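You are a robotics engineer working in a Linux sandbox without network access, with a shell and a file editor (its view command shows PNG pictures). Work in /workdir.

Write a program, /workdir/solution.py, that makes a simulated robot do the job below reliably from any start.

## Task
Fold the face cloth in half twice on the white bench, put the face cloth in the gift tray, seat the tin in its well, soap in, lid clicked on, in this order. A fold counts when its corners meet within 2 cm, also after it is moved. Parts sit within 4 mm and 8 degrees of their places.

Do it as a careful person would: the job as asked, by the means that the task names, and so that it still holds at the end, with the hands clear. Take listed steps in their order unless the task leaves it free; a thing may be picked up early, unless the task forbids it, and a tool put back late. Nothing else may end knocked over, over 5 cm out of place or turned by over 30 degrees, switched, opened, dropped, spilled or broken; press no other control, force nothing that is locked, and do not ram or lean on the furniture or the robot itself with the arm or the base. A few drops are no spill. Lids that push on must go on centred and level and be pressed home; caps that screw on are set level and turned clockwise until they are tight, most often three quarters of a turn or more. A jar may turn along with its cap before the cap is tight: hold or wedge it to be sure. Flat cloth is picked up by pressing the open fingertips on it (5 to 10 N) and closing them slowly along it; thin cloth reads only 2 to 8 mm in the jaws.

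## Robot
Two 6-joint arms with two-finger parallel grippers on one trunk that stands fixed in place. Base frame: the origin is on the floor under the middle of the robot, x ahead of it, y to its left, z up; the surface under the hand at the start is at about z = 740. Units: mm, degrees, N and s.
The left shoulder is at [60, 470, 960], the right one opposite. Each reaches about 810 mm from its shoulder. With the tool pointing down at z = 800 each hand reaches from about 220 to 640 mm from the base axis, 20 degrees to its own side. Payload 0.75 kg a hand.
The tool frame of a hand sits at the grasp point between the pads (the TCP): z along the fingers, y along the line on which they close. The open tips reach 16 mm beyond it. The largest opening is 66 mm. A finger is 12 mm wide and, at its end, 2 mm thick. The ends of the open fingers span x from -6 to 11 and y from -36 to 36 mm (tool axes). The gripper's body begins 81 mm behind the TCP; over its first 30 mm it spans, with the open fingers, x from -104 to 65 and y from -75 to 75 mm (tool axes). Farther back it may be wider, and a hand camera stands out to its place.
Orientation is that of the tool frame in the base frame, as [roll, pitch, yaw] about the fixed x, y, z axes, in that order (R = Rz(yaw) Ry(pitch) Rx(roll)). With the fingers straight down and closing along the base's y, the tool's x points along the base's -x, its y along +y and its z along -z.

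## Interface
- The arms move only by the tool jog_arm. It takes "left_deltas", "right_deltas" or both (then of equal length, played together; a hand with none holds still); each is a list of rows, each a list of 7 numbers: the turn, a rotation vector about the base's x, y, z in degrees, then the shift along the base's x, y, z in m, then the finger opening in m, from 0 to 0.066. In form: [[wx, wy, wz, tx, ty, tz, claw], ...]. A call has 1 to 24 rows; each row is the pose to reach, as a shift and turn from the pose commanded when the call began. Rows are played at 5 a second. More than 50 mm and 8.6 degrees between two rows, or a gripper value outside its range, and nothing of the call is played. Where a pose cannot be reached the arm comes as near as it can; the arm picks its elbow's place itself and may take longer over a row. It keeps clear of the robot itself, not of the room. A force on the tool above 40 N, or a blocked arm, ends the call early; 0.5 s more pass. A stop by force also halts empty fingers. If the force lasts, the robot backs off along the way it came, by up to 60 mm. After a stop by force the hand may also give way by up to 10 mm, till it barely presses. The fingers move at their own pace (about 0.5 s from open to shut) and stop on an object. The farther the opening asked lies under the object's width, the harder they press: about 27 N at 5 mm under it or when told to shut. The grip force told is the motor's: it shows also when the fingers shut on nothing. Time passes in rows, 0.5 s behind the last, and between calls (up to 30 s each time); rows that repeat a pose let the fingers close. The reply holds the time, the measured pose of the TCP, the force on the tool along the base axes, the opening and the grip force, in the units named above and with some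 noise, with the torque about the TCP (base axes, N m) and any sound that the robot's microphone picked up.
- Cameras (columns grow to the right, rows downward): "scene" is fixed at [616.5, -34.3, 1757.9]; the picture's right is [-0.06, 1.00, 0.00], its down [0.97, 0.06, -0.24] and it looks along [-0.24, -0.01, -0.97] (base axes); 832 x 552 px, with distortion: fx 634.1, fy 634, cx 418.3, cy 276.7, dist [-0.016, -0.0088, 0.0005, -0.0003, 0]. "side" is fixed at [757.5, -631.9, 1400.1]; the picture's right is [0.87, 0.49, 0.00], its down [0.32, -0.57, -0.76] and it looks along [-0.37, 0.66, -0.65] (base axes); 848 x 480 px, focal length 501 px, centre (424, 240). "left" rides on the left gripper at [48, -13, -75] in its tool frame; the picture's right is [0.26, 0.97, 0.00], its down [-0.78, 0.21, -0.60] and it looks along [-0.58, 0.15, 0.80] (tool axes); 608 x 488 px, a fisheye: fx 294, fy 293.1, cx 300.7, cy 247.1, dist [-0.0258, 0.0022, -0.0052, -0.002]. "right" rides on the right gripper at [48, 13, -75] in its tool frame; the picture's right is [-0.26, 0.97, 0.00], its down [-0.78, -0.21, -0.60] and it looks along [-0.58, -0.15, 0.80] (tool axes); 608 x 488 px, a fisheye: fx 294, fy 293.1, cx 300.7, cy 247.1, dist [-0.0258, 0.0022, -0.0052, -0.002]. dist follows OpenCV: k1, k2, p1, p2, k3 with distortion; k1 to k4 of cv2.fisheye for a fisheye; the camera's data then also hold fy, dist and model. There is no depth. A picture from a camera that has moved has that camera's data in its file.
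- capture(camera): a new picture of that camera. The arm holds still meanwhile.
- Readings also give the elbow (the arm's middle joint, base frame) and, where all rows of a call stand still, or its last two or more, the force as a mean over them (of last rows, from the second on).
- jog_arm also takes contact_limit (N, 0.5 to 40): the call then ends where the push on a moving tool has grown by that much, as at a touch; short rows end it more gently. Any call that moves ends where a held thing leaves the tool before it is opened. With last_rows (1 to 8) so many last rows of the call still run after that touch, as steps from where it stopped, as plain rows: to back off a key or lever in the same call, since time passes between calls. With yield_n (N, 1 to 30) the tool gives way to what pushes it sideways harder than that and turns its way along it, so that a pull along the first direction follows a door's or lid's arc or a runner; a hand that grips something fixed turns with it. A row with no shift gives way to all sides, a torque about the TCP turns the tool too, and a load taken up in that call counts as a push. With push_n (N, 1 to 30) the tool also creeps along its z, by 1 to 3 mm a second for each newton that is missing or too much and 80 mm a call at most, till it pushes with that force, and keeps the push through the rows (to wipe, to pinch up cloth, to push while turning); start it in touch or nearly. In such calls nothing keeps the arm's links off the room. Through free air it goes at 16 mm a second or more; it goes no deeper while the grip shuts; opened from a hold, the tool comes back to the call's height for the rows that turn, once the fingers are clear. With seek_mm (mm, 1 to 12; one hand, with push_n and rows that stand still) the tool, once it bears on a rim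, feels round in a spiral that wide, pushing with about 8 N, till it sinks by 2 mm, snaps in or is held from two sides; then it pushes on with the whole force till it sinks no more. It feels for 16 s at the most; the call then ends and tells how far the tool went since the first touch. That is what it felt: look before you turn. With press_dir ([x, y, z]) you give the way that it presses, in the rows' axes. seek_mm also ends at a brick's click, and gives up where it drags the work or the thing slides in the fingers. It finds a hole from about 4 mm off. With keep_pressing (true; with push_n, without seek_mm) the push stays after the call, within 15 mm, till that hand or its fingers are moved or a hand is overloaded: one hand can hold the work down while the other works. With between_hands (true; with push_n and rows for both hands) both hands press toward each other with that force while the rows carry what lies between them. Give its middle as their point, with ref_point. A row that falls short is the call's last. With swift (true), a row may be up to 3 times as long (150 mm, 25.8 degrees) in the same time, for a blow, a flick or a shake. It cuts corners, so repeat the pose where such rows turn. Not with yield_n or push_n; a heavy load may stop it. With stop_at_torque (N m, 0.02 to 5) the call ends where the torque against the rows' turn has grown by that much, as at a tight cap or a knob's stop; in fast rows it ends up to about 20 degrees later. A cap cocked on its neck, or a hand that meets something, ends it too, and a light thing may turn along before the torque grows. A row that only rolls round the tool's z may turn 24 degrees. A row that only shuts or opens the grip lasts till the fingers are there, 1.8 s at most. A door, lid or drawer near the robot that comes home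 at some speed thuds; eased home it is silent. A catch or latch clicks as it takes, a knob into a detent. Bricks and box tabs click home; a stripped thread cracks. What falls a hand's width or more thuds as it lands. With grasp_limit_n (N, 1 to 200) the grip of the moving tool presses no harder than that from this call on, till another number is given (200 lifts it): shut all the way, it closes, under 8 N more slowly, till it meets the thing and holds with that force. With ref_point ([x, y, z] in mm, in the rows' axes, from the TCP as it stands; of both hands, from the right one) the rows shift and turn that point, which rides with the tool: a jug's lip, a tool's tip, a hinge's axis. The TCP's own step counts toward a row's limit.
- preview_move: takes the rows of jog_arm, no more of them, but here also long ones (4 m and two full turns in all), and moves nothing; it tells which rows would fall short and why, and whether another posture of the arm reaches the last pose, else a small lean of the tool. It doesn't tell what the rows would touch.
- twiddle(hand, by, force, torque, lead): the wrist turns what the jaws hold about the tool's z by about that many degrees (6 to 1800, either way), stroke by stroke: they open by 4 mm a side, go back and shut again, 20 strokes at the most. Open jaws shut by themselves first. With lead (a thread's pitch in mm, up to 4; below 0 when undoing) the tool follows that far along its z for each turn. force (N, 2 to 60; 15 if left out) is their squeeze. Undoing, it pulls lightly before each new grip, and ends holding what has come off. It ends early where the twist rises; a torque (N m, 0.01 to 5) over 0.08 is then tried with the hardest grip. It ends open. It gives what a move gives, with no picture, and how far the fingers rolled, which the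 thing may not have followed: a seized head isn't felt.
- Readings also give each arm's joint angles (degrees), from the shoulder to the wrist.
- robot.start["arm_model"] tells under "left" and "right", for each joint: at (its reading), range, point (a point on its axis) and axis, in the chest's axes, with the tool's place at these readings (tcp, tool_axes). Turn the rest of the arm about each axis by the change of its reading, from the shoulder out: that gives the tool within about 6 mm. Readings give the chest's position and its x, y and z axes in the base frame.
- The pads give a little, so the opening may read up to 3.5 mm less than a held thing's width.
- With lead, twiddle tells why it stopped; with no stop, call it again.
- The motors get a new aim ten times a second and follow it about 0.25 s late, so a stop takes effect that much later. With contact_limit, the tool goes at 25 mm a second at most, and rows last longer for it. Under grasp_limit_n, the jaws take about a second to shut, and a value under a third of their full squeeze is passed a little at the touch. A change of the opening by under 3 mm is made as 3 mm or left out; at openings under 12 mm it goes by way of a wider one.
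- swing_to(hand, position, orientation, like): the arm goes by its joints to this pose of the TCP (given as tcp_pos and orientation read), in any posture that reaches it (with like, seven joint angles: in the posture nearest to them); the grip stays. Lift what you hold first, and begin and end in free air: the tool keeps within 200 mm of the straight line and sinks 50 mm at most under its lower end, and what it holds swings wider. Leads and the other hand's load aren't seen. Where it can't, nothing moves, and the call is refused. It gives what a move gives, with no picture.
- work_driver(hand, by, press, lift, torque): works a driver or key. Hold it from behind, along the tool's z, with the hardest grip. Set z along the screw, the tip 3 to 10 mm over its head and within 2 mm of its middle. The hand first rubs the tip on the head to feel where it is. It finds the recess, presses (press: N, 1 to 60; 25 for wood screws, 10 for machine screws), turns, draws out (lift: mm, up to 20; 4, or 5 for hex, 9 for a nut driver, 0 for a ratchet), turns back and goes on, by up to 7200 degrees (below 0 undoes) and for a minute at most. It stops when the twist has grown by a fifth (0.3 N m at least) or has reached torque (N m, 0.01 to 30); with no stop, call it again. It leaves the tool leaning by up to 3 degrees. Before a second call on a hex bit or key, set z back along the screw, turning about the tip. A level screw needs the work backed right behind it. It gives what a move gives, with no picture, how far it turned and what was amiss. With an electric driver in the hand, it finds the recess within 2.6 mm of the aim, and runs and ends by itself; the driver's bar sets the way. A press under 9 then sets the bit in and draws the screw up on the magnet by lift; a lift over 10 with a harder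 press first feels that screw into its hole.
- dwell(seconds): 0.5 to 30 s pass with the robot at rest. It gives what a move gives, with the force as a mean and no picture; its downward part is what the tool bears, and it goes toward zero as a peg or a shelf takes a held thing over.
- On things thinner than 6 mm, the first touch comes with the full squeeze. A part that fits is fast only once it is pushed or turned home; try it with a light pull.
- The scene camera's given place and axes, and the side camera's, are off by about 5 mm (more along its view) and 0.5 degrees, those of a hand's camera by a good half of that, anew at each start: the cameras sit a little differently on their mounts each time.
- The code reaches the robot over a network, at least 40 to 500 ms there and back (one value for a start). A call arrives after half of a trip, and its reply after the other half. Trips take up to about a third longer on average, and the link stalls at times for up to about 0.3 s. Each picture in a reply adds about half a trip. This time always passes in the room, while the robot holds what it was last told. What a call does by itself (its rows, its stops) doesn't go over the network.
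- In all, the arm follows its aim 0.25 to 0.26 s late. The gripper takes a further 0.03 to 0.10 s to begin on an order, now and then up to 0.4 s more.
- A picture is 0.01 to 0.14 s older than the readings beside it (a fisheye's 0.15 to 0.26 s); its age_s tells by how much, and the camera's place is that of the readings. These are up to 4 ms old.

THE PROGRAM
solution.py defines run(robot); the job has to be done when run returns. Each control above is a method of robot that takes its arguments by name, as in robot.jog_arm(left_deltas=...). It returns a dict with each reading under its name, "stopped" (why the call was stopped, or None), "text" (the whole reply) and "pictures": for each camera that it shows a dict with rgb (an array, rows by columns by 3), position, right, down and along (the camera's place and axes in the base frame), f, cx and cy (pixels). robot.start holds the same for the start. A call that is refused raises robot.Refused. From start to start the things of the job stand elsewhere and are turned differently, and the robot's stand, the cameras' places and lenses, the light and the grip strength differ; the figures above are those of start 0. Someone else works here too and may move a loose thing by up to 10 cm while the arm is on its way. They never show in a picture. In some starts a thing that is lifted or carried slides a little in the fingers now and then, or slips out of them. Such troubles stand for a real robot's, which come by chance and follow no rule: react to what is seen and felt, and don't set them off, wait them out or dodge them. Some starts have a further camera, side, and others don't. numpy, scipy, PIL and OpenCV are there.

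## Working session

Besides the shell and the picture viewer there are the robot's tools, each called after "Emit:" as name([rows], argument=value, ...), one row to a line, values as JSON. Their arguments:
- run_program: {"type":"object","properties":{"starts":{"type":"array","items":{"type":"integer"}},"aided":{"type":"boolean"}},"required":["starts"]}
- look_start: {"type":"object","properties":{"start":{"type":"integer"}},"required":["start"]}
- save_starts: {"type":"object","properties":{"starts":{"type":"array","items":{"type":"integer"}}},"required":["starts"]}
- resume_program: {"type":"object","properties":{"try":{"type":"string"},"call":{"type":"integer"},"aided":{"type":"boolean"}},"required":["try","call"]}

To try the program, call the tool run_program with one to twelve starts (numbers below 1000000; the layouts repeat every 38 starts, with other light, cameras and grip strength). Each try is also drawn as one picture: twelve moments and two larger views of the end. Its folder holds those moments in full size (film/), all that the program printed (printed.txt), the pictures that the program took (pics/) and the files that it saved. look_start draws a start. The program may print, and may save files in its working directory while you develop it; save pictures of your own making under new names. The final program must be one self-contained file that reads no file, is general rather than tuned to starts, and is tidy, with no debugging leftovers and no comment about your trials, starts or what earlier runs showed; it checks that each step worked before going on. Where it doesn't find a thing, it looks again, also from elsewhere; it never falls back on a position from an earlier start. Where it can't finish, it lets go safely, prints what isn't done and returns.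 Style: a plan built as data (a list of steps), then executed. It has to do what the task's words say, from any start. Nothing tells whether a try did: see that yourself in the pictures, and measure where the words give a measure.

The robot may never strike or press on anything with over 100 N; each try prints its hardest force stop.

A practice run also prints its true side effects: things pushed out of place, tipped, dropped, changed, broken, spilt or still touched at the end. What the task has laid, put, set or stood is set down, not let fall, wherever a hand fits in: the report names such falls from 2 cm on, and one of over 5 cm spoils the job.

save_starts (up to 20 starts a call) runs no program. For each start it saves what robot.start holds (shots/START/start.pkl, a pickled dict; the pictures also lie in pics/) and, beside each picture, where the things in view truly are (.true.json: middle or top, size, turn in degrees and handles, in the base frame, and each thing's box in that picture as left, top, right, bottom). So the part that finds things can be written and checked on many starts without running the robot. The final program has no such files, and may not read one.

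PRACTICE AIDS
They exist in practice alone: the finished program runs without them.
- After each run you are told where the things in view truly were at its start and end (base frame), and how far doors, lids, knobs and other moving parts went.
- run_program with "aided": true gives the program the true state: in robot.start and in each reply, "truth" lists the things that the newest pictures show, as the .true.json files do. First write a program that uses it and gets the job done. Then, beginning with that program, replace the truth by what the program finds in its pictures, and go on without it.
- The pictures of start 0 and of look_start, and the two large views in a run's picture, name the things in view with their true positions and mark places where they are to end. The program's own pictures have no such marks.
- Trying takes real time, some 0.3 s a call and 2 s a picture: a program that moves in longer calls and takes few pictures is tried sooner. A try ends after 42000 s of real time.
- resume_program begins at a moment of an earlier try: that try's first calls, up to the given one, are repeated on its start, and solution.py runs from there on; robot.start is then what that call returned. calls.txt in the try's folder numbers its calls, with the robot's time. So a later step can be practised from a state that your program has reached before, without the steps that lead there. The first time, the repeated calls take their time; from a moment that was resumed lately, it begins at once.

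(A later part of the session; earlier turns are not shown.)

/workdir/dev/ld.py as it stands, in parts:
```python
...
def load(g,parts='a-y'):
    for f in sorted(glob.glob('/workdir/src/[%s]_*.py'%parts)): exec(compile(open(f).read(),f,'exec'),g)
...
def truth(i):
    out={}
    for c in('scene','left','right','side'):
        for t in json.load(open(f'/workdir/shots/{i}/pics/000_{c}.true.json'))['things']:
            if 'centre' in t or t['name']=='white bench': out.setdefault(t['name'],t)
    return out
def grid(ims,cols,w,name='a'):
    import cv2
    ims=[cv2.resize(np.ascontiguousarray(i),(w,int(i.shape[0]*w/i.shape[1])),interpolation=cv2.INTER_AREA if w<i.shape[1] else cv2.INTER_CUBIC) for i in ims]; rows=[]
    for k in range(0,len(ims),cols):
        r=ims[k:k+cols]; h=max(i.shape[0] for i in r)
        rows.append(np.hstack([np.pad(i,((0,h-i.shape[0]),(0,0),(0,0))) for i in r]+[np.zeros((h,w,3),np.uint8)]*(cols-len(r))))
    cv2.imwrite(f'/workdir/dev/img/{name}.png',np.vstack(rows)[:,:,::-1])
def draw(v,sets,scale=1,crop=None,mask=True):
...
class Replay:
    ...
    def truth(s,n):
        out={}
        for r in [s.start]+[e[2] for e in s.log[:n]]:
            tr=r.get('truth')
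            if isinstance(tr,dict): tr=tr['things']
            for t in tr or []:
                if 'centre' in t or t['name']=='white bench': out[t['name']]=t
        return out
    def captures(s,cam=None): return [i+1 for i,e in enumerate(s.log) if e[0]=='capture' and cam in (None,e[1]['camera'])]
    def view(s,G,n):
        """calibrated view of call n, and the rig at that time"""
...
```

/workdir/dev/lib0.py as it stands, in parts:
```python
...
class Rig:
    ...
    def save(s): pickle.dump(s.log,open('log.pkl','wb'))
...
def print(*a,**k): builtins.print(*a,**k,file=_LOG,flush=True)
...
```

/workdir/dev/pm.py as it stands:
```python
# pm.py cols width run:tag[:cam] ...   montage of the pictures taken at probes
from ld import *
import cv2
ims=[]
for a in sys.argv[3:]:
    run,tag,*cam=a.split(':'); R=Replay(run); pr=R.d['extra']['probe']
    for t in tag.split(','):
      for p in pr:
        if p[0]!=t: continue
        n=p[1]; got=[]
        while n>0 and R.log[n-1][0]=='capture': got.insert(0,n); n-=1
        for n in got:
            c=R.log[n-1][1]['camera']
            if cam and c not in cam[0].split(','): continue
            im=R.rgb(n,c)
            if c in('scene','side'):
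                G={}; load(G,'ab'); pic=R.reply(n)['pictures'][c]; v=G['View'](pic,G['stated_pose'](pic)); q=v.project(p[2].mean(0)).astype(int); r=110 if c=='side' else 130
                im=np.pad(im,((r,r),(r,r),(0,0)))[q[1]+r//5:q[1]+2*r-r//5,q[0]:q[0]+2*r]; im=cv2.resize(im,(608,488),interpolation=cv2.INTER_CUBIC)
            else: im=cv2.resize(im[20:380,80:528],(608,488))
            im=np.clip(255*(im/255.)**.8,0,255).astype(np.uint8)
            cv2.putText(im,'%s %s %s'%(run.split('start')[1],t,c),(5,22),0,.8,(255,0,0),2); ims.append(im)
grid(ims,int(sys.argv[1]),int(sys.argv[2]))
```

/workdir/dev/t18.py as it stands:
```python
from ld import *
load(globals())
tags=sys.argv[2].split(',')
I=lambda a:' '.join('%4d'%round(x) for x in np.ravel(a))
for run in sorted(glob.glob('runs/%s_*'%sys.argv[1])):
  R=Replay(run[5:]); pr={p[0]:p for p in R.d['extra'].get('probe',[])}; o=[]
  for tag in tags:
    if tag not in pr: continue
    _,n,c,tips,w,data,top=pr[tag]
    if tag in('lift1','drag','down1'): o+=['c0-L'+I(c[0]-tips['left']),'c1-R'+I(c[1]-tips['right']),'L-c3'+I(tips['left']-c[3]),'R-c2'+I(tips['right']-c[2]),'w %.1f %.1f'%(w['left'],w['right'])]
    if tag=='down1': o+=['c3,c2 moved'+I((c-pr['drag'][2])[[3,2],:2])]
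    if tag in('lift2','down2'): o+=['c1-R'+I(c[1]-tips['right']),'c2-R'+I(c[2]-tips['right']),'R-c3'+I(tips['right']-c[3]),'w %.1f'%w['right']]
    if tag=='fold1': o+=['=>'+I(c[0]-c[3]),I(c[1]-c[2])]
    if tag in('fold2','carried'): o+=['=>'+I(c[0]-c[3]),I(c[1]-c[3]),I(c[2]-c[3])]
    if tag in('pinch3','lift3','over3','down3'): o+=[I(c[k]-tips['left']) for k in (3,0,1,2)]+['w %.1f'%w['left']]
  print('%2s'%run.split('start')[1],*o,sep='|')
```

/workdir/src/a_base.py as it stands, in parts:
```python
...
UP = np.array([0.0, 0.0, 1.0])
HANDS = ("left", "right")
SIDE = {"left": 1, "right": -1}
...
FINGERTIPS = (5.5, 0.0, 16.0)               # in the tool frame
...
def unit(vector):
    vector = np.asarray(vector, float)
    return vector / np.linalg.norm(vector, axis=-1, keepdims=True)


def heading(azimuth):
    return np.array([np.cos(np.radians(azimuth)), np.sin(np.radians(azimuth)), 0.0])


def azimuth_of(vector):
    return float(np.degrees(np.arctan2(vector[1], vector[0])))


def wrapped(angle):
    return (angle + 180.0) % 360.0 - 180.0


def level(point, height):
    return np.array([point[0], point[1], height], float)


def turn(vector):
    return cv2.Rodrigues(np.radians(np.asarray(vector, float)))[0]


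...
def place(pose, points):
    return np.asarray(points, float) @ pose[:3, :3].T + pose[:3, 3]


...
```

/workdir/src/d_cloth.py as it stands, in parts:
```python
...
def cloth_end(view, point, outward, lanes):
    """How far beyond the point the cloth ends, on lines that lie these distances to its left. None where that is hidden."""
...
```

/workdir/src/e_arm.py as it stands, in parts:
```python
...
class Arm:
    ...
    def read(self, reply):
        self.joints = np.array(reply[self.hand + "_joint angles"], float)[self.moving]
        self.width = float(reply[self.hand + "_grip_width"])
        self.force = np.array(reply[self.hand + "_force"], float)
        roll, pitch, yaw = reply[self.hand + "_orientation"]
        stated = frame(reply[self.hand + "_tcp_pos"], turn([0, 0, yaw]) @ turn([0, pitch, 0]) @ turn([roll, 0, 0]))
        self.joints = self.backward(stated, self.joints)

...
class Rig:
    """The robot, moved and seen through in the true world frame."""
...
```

```bash
cd /workdir
python3 dev/t18.py 014 down1,fold1 | cut -c1-200; cat > dev/t22.py <<'E'
from ld import *
load(globals())
I=lambda a:' '.join('%3d'%round(x) for x in np.ravel(a))
for run in sorted(glob.glob('runs/%s_*'%sys.argv[1])):
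  R=Replay(run[5:]); pr={p[0]:p for p in R.d['extra'].get('probe',[])}
  if 'pinch3' not in pr: continue
  t0=pr['pinch3'][3]['left']
  for tag in sys.argv[2].split(','):
    if tag not in pr: continue
    _,n,c,tips,w,data,top=pr[tag]; t=tips['left']; rot=np.eye(3)
    if tag in('squared','fold2'): t=level(t0,740)
    if tag=='carried': t=level(pr['down3'][3]['left'],745)
    if tag in('over3','down3','carried'): rot=turn(UP*(azimuth_of(R.d['tray'][:3,0])+90+float(sys.argv[3])))
    print('%2s %-7s'%(run.split('start')[1],tag),*[I((c[k]-t)@rot) for k in (3,0,1,2)],'w %.1f z %d'%(w['left'],tips['left'][2]-740),sep='|')
E
python3 dev/t22.py 014 squared,pinch3,down3,carried 90;  python3 dev/pm.py 4 400 014_start0:pinch3,down3 014_start26:pinch3,down3 014_start12:pinch3,down3 014_start31:pinch3,down3
```

```text
 0|c0-L  -2    8    9|c1-R   1  -13   10|L-c3 -27  -15   12|R-c2 -27   26   11|w 3.9 2.6|c3,c2 moved   6   -1   -4   -1|=>   5   -5   12| -16    5   12
12|c0-L  -2   13    3|c1-R  -1   -7    0|L-c3 -29  -10   12|R-c2 -30   18   10|w 3.8 4.2|c3,c2 moved   5    0   13    1|=>   1   10    6|   3   16   11
13|c0-L  -3   15   -3|c1-R   4  -12    6|L-c3 -30   -8   11|R-c2 -32   19   11|w 6.4 2.5|c3,c2 moved  12   -2    0   -2|=>   6    3    9| -12    7   11
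 2|c0-L   4    9    4|c1-R   4   -9   -1|L-c3 -26   -8   11|R-c2 -36   24   12|w 2.9 2.6|c3,c2 moved  -8    1   -1   -1|=>   4    0    7|  -1    5   12
21|c0-L   1   12    8|c1-R   2  -10    4|L-c3 -31   -5   11|R-c2 -33   26   10|w 2.4 6.4|c3,c2 moved   5    0    0    0|=> -14   13    6|   3   16   11
26|c0-L   2    5    6|c1-R   5   -7    0|L-c3 -27  -10   11|R-c2 -36   22   11|w 5.1 3.8|c3,c2 moved  -5    1    0    0|=>   5    3   11|  -1   12   12
31|c0-L  -2   16   -2|c1-R  -4  -16    4|L-c3 -30  -14   12|R-c2 -33   27   10|w 5.0 3.6|c3,c2 moved   1   -1    3   -1|=>   4   -1    9|   0   12    9
 9|c0-L   1   18    8|c1-R   0   -9    1|L-c3 -33   -7   11|R-c2 -29   27   11|w 2.4 3.0|c3,c2 moved   5   -2   -7   -3|=> -15   10    7|  -5   16   15
 0 squared| 26  21   3| 37  16  10| 17  29  10| 33  18  17|w 0.0 z 228
 0 pinch3 | 20  16   4| 35   9  17| 17   9  10| 34   9  29|w 10.9 z 10
 0 down3  | 20  14   8| 37   7  16| 17   8  13| 37  13  28|w 9.1 z 30
 0 carried| 26  52   3| 48  31  12| 17  45  13| 38  34  22|w 39.8 z 223
12 squared| 34  20   3| 37  29   8| 39  29  14| 38  28  22|w 0.0 z 234
12 pinch3 | 21  16  -7| 35  13   3| 37  18  17| 33  18  30|w 12.5 z 10
12 down3  | 17  16  -9| 26  16   0| 29  20  11| 32  21  28|w 10.6 z 22
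12 carried| 44  34   3| 48  45   7| 53  38  13| 50  39  19|w 39.5 z 224
13 squared| 24  23   3| 33  24   8| 23  31  13| 35  22  16|w 0.0 z 230
13 pinch3 | 22  12  -6| 29  18   9| 23  19  11| 42   2  36|w 15.0 z 12
13 down3  | 21   6 -10| 27  14   7| 22  14  11| 42  -6  36|w 11.1 z 29
13 carried| 26  46   3| 39  44   6| 27  49  13| 46  33  13|w 40.0 z 223
 2 squared| 31  11   3| 41  11   9| 33  30   3| 35  19  19|w 0.0 z 233
 2 pinch3 | 26   7   2| 40  12  12| 30  17   0| 35  -1  35|w 11.2 z 11
 2 down3  | 24   6  -2| 40   4  10| 28  12   1| 35   0  32|w 9.0 z 28
 2 carried| 34  32   5| 48  17   9| 35  45   3| 44  31  20|w 40.0 z 221
21 squared| 35  13   3| 24  23   8| 36  30   9| 37  26  17|w 0.0 z 236
21 pinch3 | 29   3   9| 17   5   8| 29  15  12| 36   3  45|w 11.5 z 10
21 down3  | 27   7   8| 12   7   7| 26  18  11| 37  10  43|w 9.2 z 29
21 carried| 19  50   3| 23  41   8| 28  54   9| 30  52  18|w 40.2 z 225
26 squared| 27  27   3| 37  31   8| 39  33  13| 40  25  20|w 0.0 z 237
26 pinch3 | 25   4   0| 33  15  15| 32  16  28| 33   1  48|w 13.5 z 9
26 down3  | 18   5  -3| 24  16  11| 26  20  21| 29   3  45|w 11.1 z 29
26 carried|-16  72   3| 15  64   4| 12  58  12| 21  53  31|w 40.2 z 222
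31 squared| 31  22   3| 38  21   8| 28  38  13| 33  25  18|w 0.0 z 231
31 pinch3 | 22  17   7| 32  14  14| 24  18  15| 27  16  37|w 9.7 z 12
31 down3  | 24  10   6| 32   6  14| 26  11  16| 31   9  39|w 8.3 z 32
31 carried| 15  57   3| 39  40   6| 30  50  12| 38  37  16|w 40.3 z 219
 9 squared| 25  22   3| 17  32   6| 31  31   6| 40  30  15|w 0.0 z 230
 9 pinch3 | 21   3   7| 15   6   3| 29  13   8| 38   2  45|w 12.6 z 11
 9 down3  | 22   8   1| 10   5   3| 24  15   6| 39  11  41|w 9.6 z 30
 9 carried| 15  51   3| 18  43   8| 29  48   8| 40  48  11|w 39.7 z 218
```

View /workdir/dev/img/a.png

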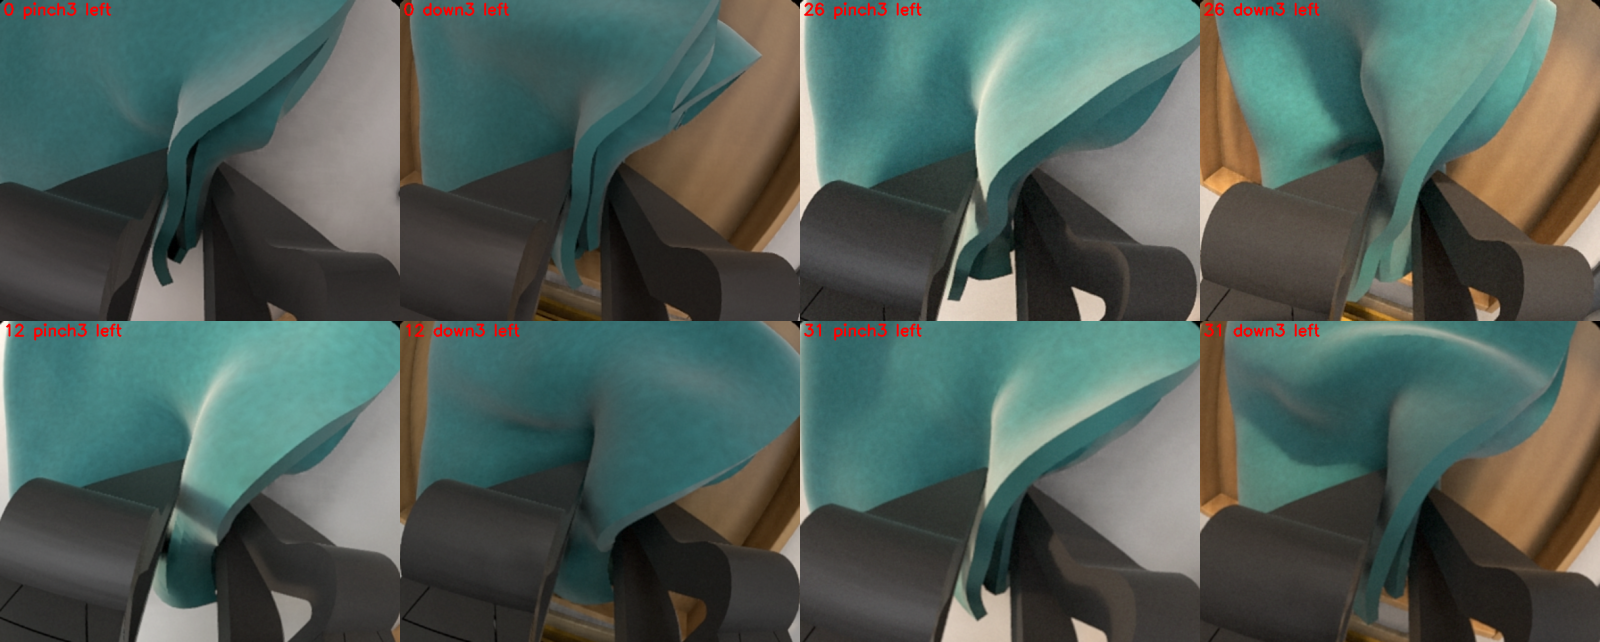

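```bash
cd /workdir; grep -n "class Replay" -A32 dev/ld.py | cut -c1-220; sed -n 20,42p runs/014_start9/out.txt | cut -c1-210
```

```text
30:class Replay:
31-    class Refused(Exception): pass
32-    def __init__(s,run):
33-        import cv2,re
34-        s.dir='/workdir/runs/'+run; s.d=pickle.load(open(s.dir+'/log.pkl','rb')); s.log=s.d['log']; s.n=0
35-        s.start=s.d.get('start') or start(int(re.search(r'start(\d+)',run).group(1)))
36-        for c,p in s.start['pictures'].items():
37-            if 'rgb' not in p: p['rgb']=s.rgb(0,c)
38-    def rgb(s,n,c):
39-        import cv2
40-        fs=[f for f in sorted(glob.glob(s.dir+'/pics/*.png')) if '/000_' not in f]
41-        f=fs[s.captures().index(n)] if n else f'{s.dir}/pics/000_{c}.png'; assert c in f.split('/')[-1]
42-        return cv2.imread(f)[:,:,::-1].copy()
43-    def reply(s,n):
44-        r=dict(s.log[n-1][2]); r['pictures']={c:{**p,'rgb':s.rgb(n,c)} for c,p in r.get('pictures',{}).items()}; return r
45-    def __getattr__(s,name):
46-        def call(**k):
47-            s.n+=1; assert s.log[s.n-1][0]==name,(s.n,name,s.log[s.n-1][0]); return s.reply(s.n)
48-        return call
49-    def truth(s,n):
50-        out={}
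51-        for r in [s.start]+[e[2] for e in s.log[:n]]:
52-            tr=r.get('truth')
53-            if isinstance(tr,dict): tr=tr['things']
54-            for t in tr or []:
55-                if 'centre' in t or t['name']=='white bench': out[t['name']]=t
56-        return out
57-    def captures(s,cam=None): return [i+1 for i,e in enumerate(s.log) if e[0]=='capture' and cam in (None,e[1]['camera'])]
58-    def view(s,G,n):
59-        """calibrated view of call n, and the rig at that time"""
60-        rig=G['Rig'](s); rig.fixed=s.d['fixed']
61-        for h,a in rig.arms.items(): a.offsets,a.shift,a.mount=s.d['cal'][h]
62-        for e in s.log[:n][::-1]:
19 capture scene
20 jog_arm t 34.2  l n15 [303.3  66.  858.3] F[-3.8  6.   0.8] w40.0 r n15 [ 309.8 -195.1  867.8] F[-3.8 -4.8 -0.1] w40.0 
21 jog_arm t 35.7  l n4 [303.2  64.4 777.2] F[ 0.2 -0.2  2.6] w40.0 r n4 [ 307.4 -194.5  780. ] F[0.8 1.3 2.8] w40.0 
22 jog_arm t 36.9  l n2 [301.6  62.8 776.8] F[-1.8  4.5  2.7] w40.0 r n2 [ 303.3 -194.3  775.7] F[0.  0.3 2.4] w40.0 
23 jog_arm t 38.0  r n2 [ 305.3 -195.4  776.6] F[-0.8 -1.2 -4.8] w40.0 
24 jog_arm t 39.5  l n4 [301.5  62.2 761.1] F[-1.   3.5  6.7] w40.0 
25 jog_arm t 40.9 {'push_n': 6, 'press_dir': [0, 0, -1]} l n3 [302.2  60.9 761. ] F[-1.9  2.2  7.7] w39.8 
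26 jog_arm t 47.6 {'grasp_limit_n': 200, 'push_n': 6, 'press_dir': [0, 0, -1]} l n5 [305.5  59.6 761.6] F[0.3 2.4 8.5] w5.8 
27 jog_arm t 49.1  r n4 [ 306.1 -194.8  757.3] F[0.7 0.9 5.5] w39.8 
28 jog_arm t 50.5 {'push_n': 6, 'press_dir': [0, 0, -1]} r n3 [ 306.2 -194.6  757.1] F[-0.6 -2.4 13.8] w40.0 
29 jog_arm t 58.4 {'grasp_limit_n': 200, 'push_n': 6, 'press_dir': [0, 0, -1]} r n5 [ 307.8 -193.4  757.9] F[-0.4 -0.2  9.1] w6.7 
30 jog_arm t 60.2  l n3 [299.8  61.9 793.5] F[ 0.9 -0.1 -3.9] w2.4 r n3 [ 304.9 -195.   797.5] F[-0.6 -1.  -4.9] w3.0 
## lift1 [[297.0, 88.0, 785.0], [298.0, -202.0, 782.0], [566.0, -220.0, 743.0], [572.0, 80.0, 743.0]] {'left': array([297.4,  70.6, 777.1]), 'right': array([ 297.4, -196.7,  780.5])}
31 jog_arm t 63.4  l n12 [235.3  -5.8 879.3] F[-1.1 -1.1 -3.9] w2.4 r n12 [ 242.4 -263.5  886.7] F[-1.2 -0.2 -4.5] w3.0 
32 capture scene
## drag [[233.0, 21.0, 871.0], [233.0, -269.0, 871.0], [451.0, -287.0, 743.0], [456.0, 12.0, 743.0]] {'left': array([233.2,   3.6, 862.9]), 'right': array([ 233.6, -264. ,  869.1])}
33 jog_arm t 68.3  l n16 [425.7  -5.4 773.6] F[-8.1  9.2  2.1] w2.4 r n16 [ 421.7 -261.5  769.6] F[-5.8 -2.6  3.1] w3.0 
34 jog_arm t 69.5  l n2 [427.4  -4.4 770.8] F[-8.2  9.6  2.6] w2.4 
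35 capture left
36 capture right
ends {'left': 7.0, 'right': -2.5}
37 jog_arm t 72.0  l n5 [432.7  -6.2 770.6] F[-8.8  9.3  2.1] w2.4 r n5 [ 421.3 -263.5  770.4] F[-6.5 -2.   1.6] w3.0 
38 jog_arm t 73.1  l n2 [432.5  -5.7 770.3] F[ 0.2 -3.   1.7] w2.4 
```

```bash
cd /workdir; cat > dev/t23.py <<'E'
from ld import *
load(globals())
rows=[]
for pat in sys.argv[1:]:
 for run in sorted(glob.glob('runs/%s_*'%pat)):
  R=Replay(run[5:]); pr={p[0]:p for p in R.d['extra'].get('probe',[])}
  if 'fold1' not in pr: continue
  rig=Rig(R)
  for h,a in rig.arms.items(): a.offsets,a.shift,a.mount=R.d['cal'][h]
  T=R.truth(0); W=R.d['tray'][:3,3]-level(T['gift tray']['centre'],740)
  c=np.array(T['face cloth']['own_corners'],float)+W; an=np.degrees(np.arctan2(*(c-c.mean(0))[:,[1,0]].T)); c=c[[int(np.argmin(np.abs(wrapped(an-t)))) for t in (135,-135,-45,45)]]
  ac=unit(c[0]-c[1]); ah=np.cross(ac,UP)
  cl=[i for i,e in enumerate(R.log) if 'grasp_limit_n' in e[1]][:2]
  for k,(h,i) in enumerate(zip(HANDS,cl)):
    a=rig.arms[h]; t=[]
    for j in (i-1,i): a.read(R.log[j][2]); t.append(place(a.pose,FINGERTIPS)-c[k])
    w0=a.width; d=pr['down1']; f=pr['fold1'][2]; tip=d[3][h]; dr=pr['drag']
    unroll=(f[k]-tip); e=f[k]-f[3-k]
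    rows.append([int(pat),int(run.split('start')[1]),k,t[0]@ah,t[1]@ah,-SIDE[h]*t[0]@ac,-SIDE[h]*t[1]@ac,t[1][2],w0,pr['lift1'][4][h],d[4][h],np.linalg.norm(dr[2][3-k]-dr[3][h]),(tip-d[2][3-k])[0],unroll[0],SIDE[h]*unroll[1],e[0],e[1]])
A=np.array(rows); np.save('/tmp/A.npy',A)
print('run st h | in0 in1 lat0 lat1 z | w0 w1 w2 | dist tip-far unroll lat | ex ey')
for r in A[np.argsort(A[:,10])]: print('%2d %2d %d|%3.0f %3.0f %3.0f %3.0f %2.0f|%4.1f %3.1f %3.1f|%3.0f %3.0f %3.0f %3.0f|%3.0f %3.0f'%tuple(r))
E
python3 dev/t23.py 011 014
```

```text
run st h | in0 in1 lat0 lat1 z | w0 w1 w2 | dist tip-far unroll lat | ex ey
11  9 1|  4   6  19  20 -2| 2.6 2.2 2.2|266 -29  16   8|-13  19
11  9 0|  8  11  18  20  2| 5.9 2.4 2.4|254 -33  14  22|-18   7
14 21 0|  9  13  18  19  2| 2.7 2.4 2.4|253 -31  17  17|-14  13
14  9 0|  7  10  17  19  2| 5.8 2.4 2.4|253 -33  16  18|-15  10
11 15 0|  4   8  18  21  2| 2.8 2.5 2.5|255 -30  21  15| -9   5
14 13 1|  3   6  20  22  0| 6.6 2.6 2.5|271 -32  19  12|-12   7
14  0 1|  4   7  21  22 -1| 2.6 2.6 2.6|262 -27  12  21|-16   5
11  0 1|  5   9  22  22 -1| 5.2 2.6 2.6|259 -31  15  19|-16   4
14  2 1|  2   5  21  22 -1| 7.9 2.6 2.6|251 -36  34  21| -1   5
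11 15 1| -0   2  18  20  4| 8.5 2.7 2.7|252 -39  13  11|-20  12
14  2 0|  5   7  13  16  1| 6.2 2.9 2.9|248 -26  33   5|  4   0
14  9 1|  6   7  18  20 -2| 6.7 3.0 3.0|253 -29  25  11| -5  16
11  5 0|  5   9  15  17  2| 3.8 3.5 3.5|247 -29  35  10|  6  -3
14 31 1|  8  12  17  19 -2| 3.6 3.6 3.6|252 -33  32  15|  0  12
11 21 0| 10  13  19  20  2| 7.3 3.8 3.6|245 -33  41   4|  9  -7
11 17 1|  3   7  19  18  2| 3.6 3.6 3.6|254 -35  25  10| -2  17
11  2 1|  5   8  21  21 -1| 6.4 3.7 3.7|248 -33  43   8|  7  21
11  2 0|  7  11  16  18  2| 3.7 3.7 3.7|239 -34  23  23| -9   9
14 26 1|  4   8  21  23 -1| 3.5 3.5 3.8|251 -36  35  10| -1  12
14 12 0| 10  16  20  22  2| 4.2 3.8 3.8|238 -29  32  27|  1  10
14  0 0| 11  17  15  16  2| 6.8 3.9 3.9|245 -27  32  10|  5  -5
11 17 0|  8  13  17  20 -0| 6.3 3.9 3.9|249 -35  40  18|  3   6
11 31 1|  7  10  16  18 -2| 4.0 4.0 4.0|249 -32  34  11|  2  13
14 12 1|  7  10  19  20  1| 4.2 4.2 4.2|245 -30  31  -4|  3  16
14 31 0| 12  16  19  21  2| 5.4 5.4 5.0|246 -30  34  14|  4  -1
14 26 0|  6  10  13  15  0| 6.2 5.1 5.1|248 -27  36  12|  5   3
11 21 1|  8  11  18  19 -3| 5.9 5.5 5.3|251 -31  36   5|  5  24
11 31 0| 11  16  20  22  2| 5.8 5.4 5.4|247 -28  25  19| -3   4
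11  0 0| 10  16  15  18  2| 6.2 5.5 5.5|243 -20  23  15|  2   0
14 13 0| 10  16  11  14  3| 6.6 6.2 6.4|250 -30  36  11|  6   3
14 21 1|  8  12  19  20 -3| 6.6 6.6 6.4|248 -33  36  10|  3  16
11  5 1|  1   6  20  21 -0| 6.8 6.8 6.8|254 -34  34   8|  0  19
```

```bash
cd /workdir; cat > dev/t24.py <<'E'
from ld import *
load(globals())
rows=[]; ims=[]
for pat in sys.argv[1:]:
 for run in sorted(glob.glob('runs/%s_*'%pat)):
  R=Replay(run[5:]); pr={p[0]:p for p in R.d['extra'].get('probe',[])}
  if 'fold1' not in pr: continue
  d=pr['down1']; f=pr['fold1'][2]; far=d[2][[3,2]]; ah=heading(azimuth_of(far[0]-far[1])-90)
  for k,h in enumerate(HANDS):
    n=[i for i in R.captures(h) if i<=d[1]][-1]; v=R.view(globals(),n); v=v[0] if isinstance(v,tuple) else v
    lanes=-SIDE[h]*np.arange(12,40,3)
    a=cloth_end(v,far[k],ah,-SIDE[h]*np.arange(4,30,2)); p=level(far[k]-ah*150,750); b=cloth_end(v,p,-ah,-lanes)
    rows.append([int(pat),int(run.split('start')[1]),k,d[4][h],np.nan if a is None else a,np.nan if b is None else 150+b,(d[3][h]-far[k])@ah,(f[k]-f[3-k])@ah])
    if len(ims)<4 and pat=='014': ims.append(draw(v,[(np.array([far[k],p]),(255,0,0))]))
A=np.array(rows)
for r in A[np.argsort(A[:,5])]: print('%2d %2d %d|w %3.1f far %3.0f W %3.0f tip %3.0f|e %3.0f'%tuple(r))
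grid(ims,4,400)
E
python3 dev/t24.py 011 014
```

```text
11  0 0|w 5.5 far   2 W 137 tip -21|e   2
14 26 0|w 5.1 far  -1 W 139 tip -28|e   5
14  2 0|w 2.9 far  -0 W 142 tip -26|e   4
11 17 0|w 3.9 far  -2 W 144 tip -36|e   3
11 31 0|w 5.4 far   2 W 144 tip -28|e  -3
14  9 1|w 3.0 far  -2 W 144 tip -30|e  -6
14 12 0|w 3.8 far   2 W 147 tip -30|e   2
11 31 1|w 4.0 far  -1 W 148 tip -31|e   2
14 31 1|w 3.6 far  -0 W 148 tip -32|e   0
11 21 0|w 3.6 far   1 W 148 tip -32|e   9
14  0 0|w 3.9 far   3 W 148 tip -28|e   5
14 31 0|w 5.0 far   2 W 149 tip -31|e   4
14  2 1|w 2.6 far  -4 W 150 tip -36|e  -1
11  2 1|w 3.7 far  -4 W 150 tip -32|e   7
11  5 0|w 3.5 far   0 W 150 tip -29|e   6
14 12 1|w 4.2 far   2 W 150 tip -28|e   4
11  2 0|w 3.7 far   0 W 151 tip -34|e  -9
14 13 0|w 6.4 far   2 W 151 tip -31|e   6
14  0 1|w 2.6 far   0 W 152 tip -26|e -16
14 21 1|w 6.4 far  -4 W 152 tip -35|e   2
11 21 1|w 5.3 far  -6 W 153 tip -32|e   4
11  0 1|w 2.6 far   0 W 154 tip -28|e -15
14 26 1|w 3.8 far  -5 W 154 tip -36|e  -1
11  5 1|w 6.8 far  -4 W 154 tip -34|e   0
11 17 1|w 3.6 far  -4 W 156 tip -34|e  -1
11  9 1|w 2.2 far  -2 W 156 tip -29|e -13
14 13 1|w 2.5 far  -3 W 157 tip -31|e -12
11 15 0|w 2.5 far   0 W 158 tip -30|e  -9
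14 21 0|w 2.4 far   1 W 159 tip -31|e -15
11 15 1|w 2.7 far  -8 W 161 tip -40|e -20
11  9 0|w 2.4 far   2 W 162 tip -33|e -18
14  9 0|w 2.4 far   2 W 162 tip -33|e -16
```

```bash
cd /workdir; cat > dev/t25.py <<'E'
from ld import *
load(globals())
rows=[]
for pat in sys.argv[1:]:
 for run in sorted(glob.glob('runs/%s_*'%pat)):
  R=Replay(run[5:]); pr={p[0]:p for p in R.d['extra'].get('probe',[])}
  if 'fold2' not in pr: continue
  rig=Rig(R)
  for h,a in rig.arms.items(): a.offsets,a.shift,a.mount=R.d['cal'][h]
  c=pr['fold1'][2]; ac=unit(level(c[3]-c[2],0)); ah=np.cross(ac,UP); B=np.array([ah,ac,UP]).T
  i=[i for i,e in enumerate(R.log) if 'grasp_limit_n' in e[1] and i>pr['fold1'][1]][0]
  a=rig.right; t=[]
  for j in (i-1,i): a.read(R.log[j][2]); t.append((place(a.pose,FINGERTIPS)-c[2])@B)
  d=pr['down2']; f=pr['fold2'][2]; tip=d[3]['right']
  rows.append([int(pat),int(run.split('start')[1]),*t[1],((c[1]-c[2])@B)[1],a.width,d[4]['right'],*((tip-c[3])@B),*((d[2][3]-c[3])@B)[:2],*((f[3]-d[2][3])@B)[:2],*((f[2]-tip)@B)[:2],*((f[1]-tip)@B)[:2],*((f[2]-f[3])@B)[:2]])
A=np.array(rows)
print('run st|pinch-c2 xyz|c1y|w0 w|tip-c3|c3 moved| c3 on release|c2-tip|c1-tip|c2-c3')
for r in A[np.argsort(A[:,7])]: print('%2d %2d|%3.0f %2.0f %2.0f|%2.0f|%4.1f %3.1f|%3.0f %3.0f %2.0f|%3.0f %3.0f|%2.0f %2.0f|%3.0f %3.0f|%3.0f %3.0f|%3.0f %3.0f'%tuple(r))
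E
python3 dev/t25.py 010 011 014
```

```text
run st|pinch-c2 xyz|c1y|w0 w|tip-c3|c3 moved| c3 on release|c2-tip|c1-tip|c2-c3
11  2|-77 23  1|21| 7.3 5.1|-79 -35 18|  5  -8|-1  0| 59  27| 82  29|-23   1
14 21|-74 24 -1|16| 7.4 5.7|-76 -31 21| -0 -12| 0  0| 73  34| 72  35| -2  15
14 31|-67 23 -2|12| 7.6 5.8|-67 -43 18| -0 -10| 0  0| 66  38| 62  50| -1   5
14  2|-76 22  0| 5| 8.4 5.9|-76 -36 20|  3 -11| 1 -0| 78  34| 74  44| -2   9
11  0|-76 24  1| 6| 7.8 6.0|-68 -35 20|  1 -12| 0  0| 77  35| 59  43|  7  12
10  0|-73 20  2|15| 8.1 6.0|-67 -56 18| -5  -1| 0  0| 74  27| 64  30| 11 -28
14  9|-77 18 -1|16| 7.4 6.1|-78 -33 20| -0 -12| 0  0| 80  31| 73  32|  3  10
10 15|-77 19  6|16| 7.7 6.2|-72 -53 18|  2   1|-3 -6| 69  23| 31  28| -2 -25
11 21|-71 22 -1|24| 8.3 6.2|-57 -34 18|  0 -12| 1  0| 75  22| 75  11| 16  -0
11 15|-80 16  5|11| 7.6 6.2|-71 -30 17| -2  -9|-4 -5| 76  22| 65  28| 10   6
10 21|-75 23 -1|22| 9.0 6.2|-72 -59 18| -7   1| 0  0| 72  31| 63  30|  6 -29
14 26|-76 24 -0|12| 7.8 6.2|-71 -37 18| -3 -12| 0  0| 74  27| 72  32|  6   2
11  5|-75 24  1|19| 8.5 6.2|-69 -33 18| -6 -10| 0  1| 74  30| 73  26| 11   6
10 17|-79 21  3|11| 8.4 6.3|-73 -49 19| -1   8| 0  0| 76  23| 53  35|  5 -35
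10  9|-78 21 -0|12| 8.2 6.4|-71 -59 18|  1  -7| 0  0| 73  26| 37  35|  1 -26
10  2|-79 22  1|19| 8.4 6.4|-71 -60 18| -3  -6| 0  0| 78  25| 55  28| 11 -29
10  5|-78 25  3|20| 8.2 6.5|-69 -59 18| -2  -4| 0  0| 66  18| 69  24| -1 -37
14  0|-71 21  0| 6| 8.6 6.5|-73 -44 19| -4 -11| 0  0| 70  32| 55  41|  1  -1
14 12|-70 23  2|16| 8.4 6.5|-75 -38 19| -7 -16| 0  0| 70  32| 74  32|  3  10
11 31|-67 22 -2|13| 8.6 6.5|-70 -33 16| -8   0| 0  0| 62  48| 60  56|  0  14
11 17|-74 20  3|17| 7.8 6.6|-69 -30 17| -2 -16|-3 -3| 69  25| 66  29|  5  14
14 13|-74 25  2| 8| 9.1 6.6|-74 -40 19| -9  -7| 0  0| 73  33| 59  42|  8  -0
11  9|-77 18 -0|19| 8.8 6.7|-71 -29 18|  3 -16| 0  0| 80  29| 64  28|  6  16
10 31|-73 17 -2|13| 8.6 6.8|-68 -52 20| -2   3| 0  0| 68  35| 50  43|  2 -20
```

```bash
cd /workdir; wc -l src/* dev/*.py | tail -60
```

```text
   122 src/f_cal.py
   146 src/g_fold.py
    21 dev/an1.py
    19 dev/an2.py
    21 dev/camerr.py
    26 dev/e1.py
    28 dev/e2.py
    55 dev/e3.py
    51 dev/e4.py
    49 dev/f1.py
    47 dev/fing.py
    48 dev/fing2.py
   146 dev/g_fold_old.py
    29 dev/geo.py
    53 dev/hooks.py
    21 dev/kin.py
    75 dev/ld.py
    70 dev/lib0.py
    13 dev/lint.py
    21 dev/m4.py
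    22 dev/m5.py
    31 dev/mock.py
    16 dev/mont.py
    19 dev/ov.py
    22 dev/pm.py
    16 dev/sheet.py
     9 dev/t1.py
    13 dev/t10.py
    12 dev/t11.py
    10 dev/t12.py
    11 dev/t13.py
    18 dev/t14.py
    16 dev/t15.py
    23 dev/t16.py
    14 dev/t17.py
    16 dev/t18.py
    14 dev/t19.py
    20 dev/t2.py
    19 dev/t20.py
    14 dev/t21.py
    14 dev/t22.py
    22 dev/t23.py
    17 dev/t24.py
    18 dev/t25.py
    11 dev/t3.py
    19 dev/t4.py
     9 dev/t5.py
    29 dev/t6.py
     6 dev/t7.py
     8 dev/t8.py
    17 dev/t9.py
    11 dev/tab.py
    79 dev/tray1.py
    12 dev/x1.py
    16 dev/x2.py
    23 dev/x3.py
    91 dev/x4.py
    52 dev/x5.py
    14 dev/zoom.py
  2596 total
```

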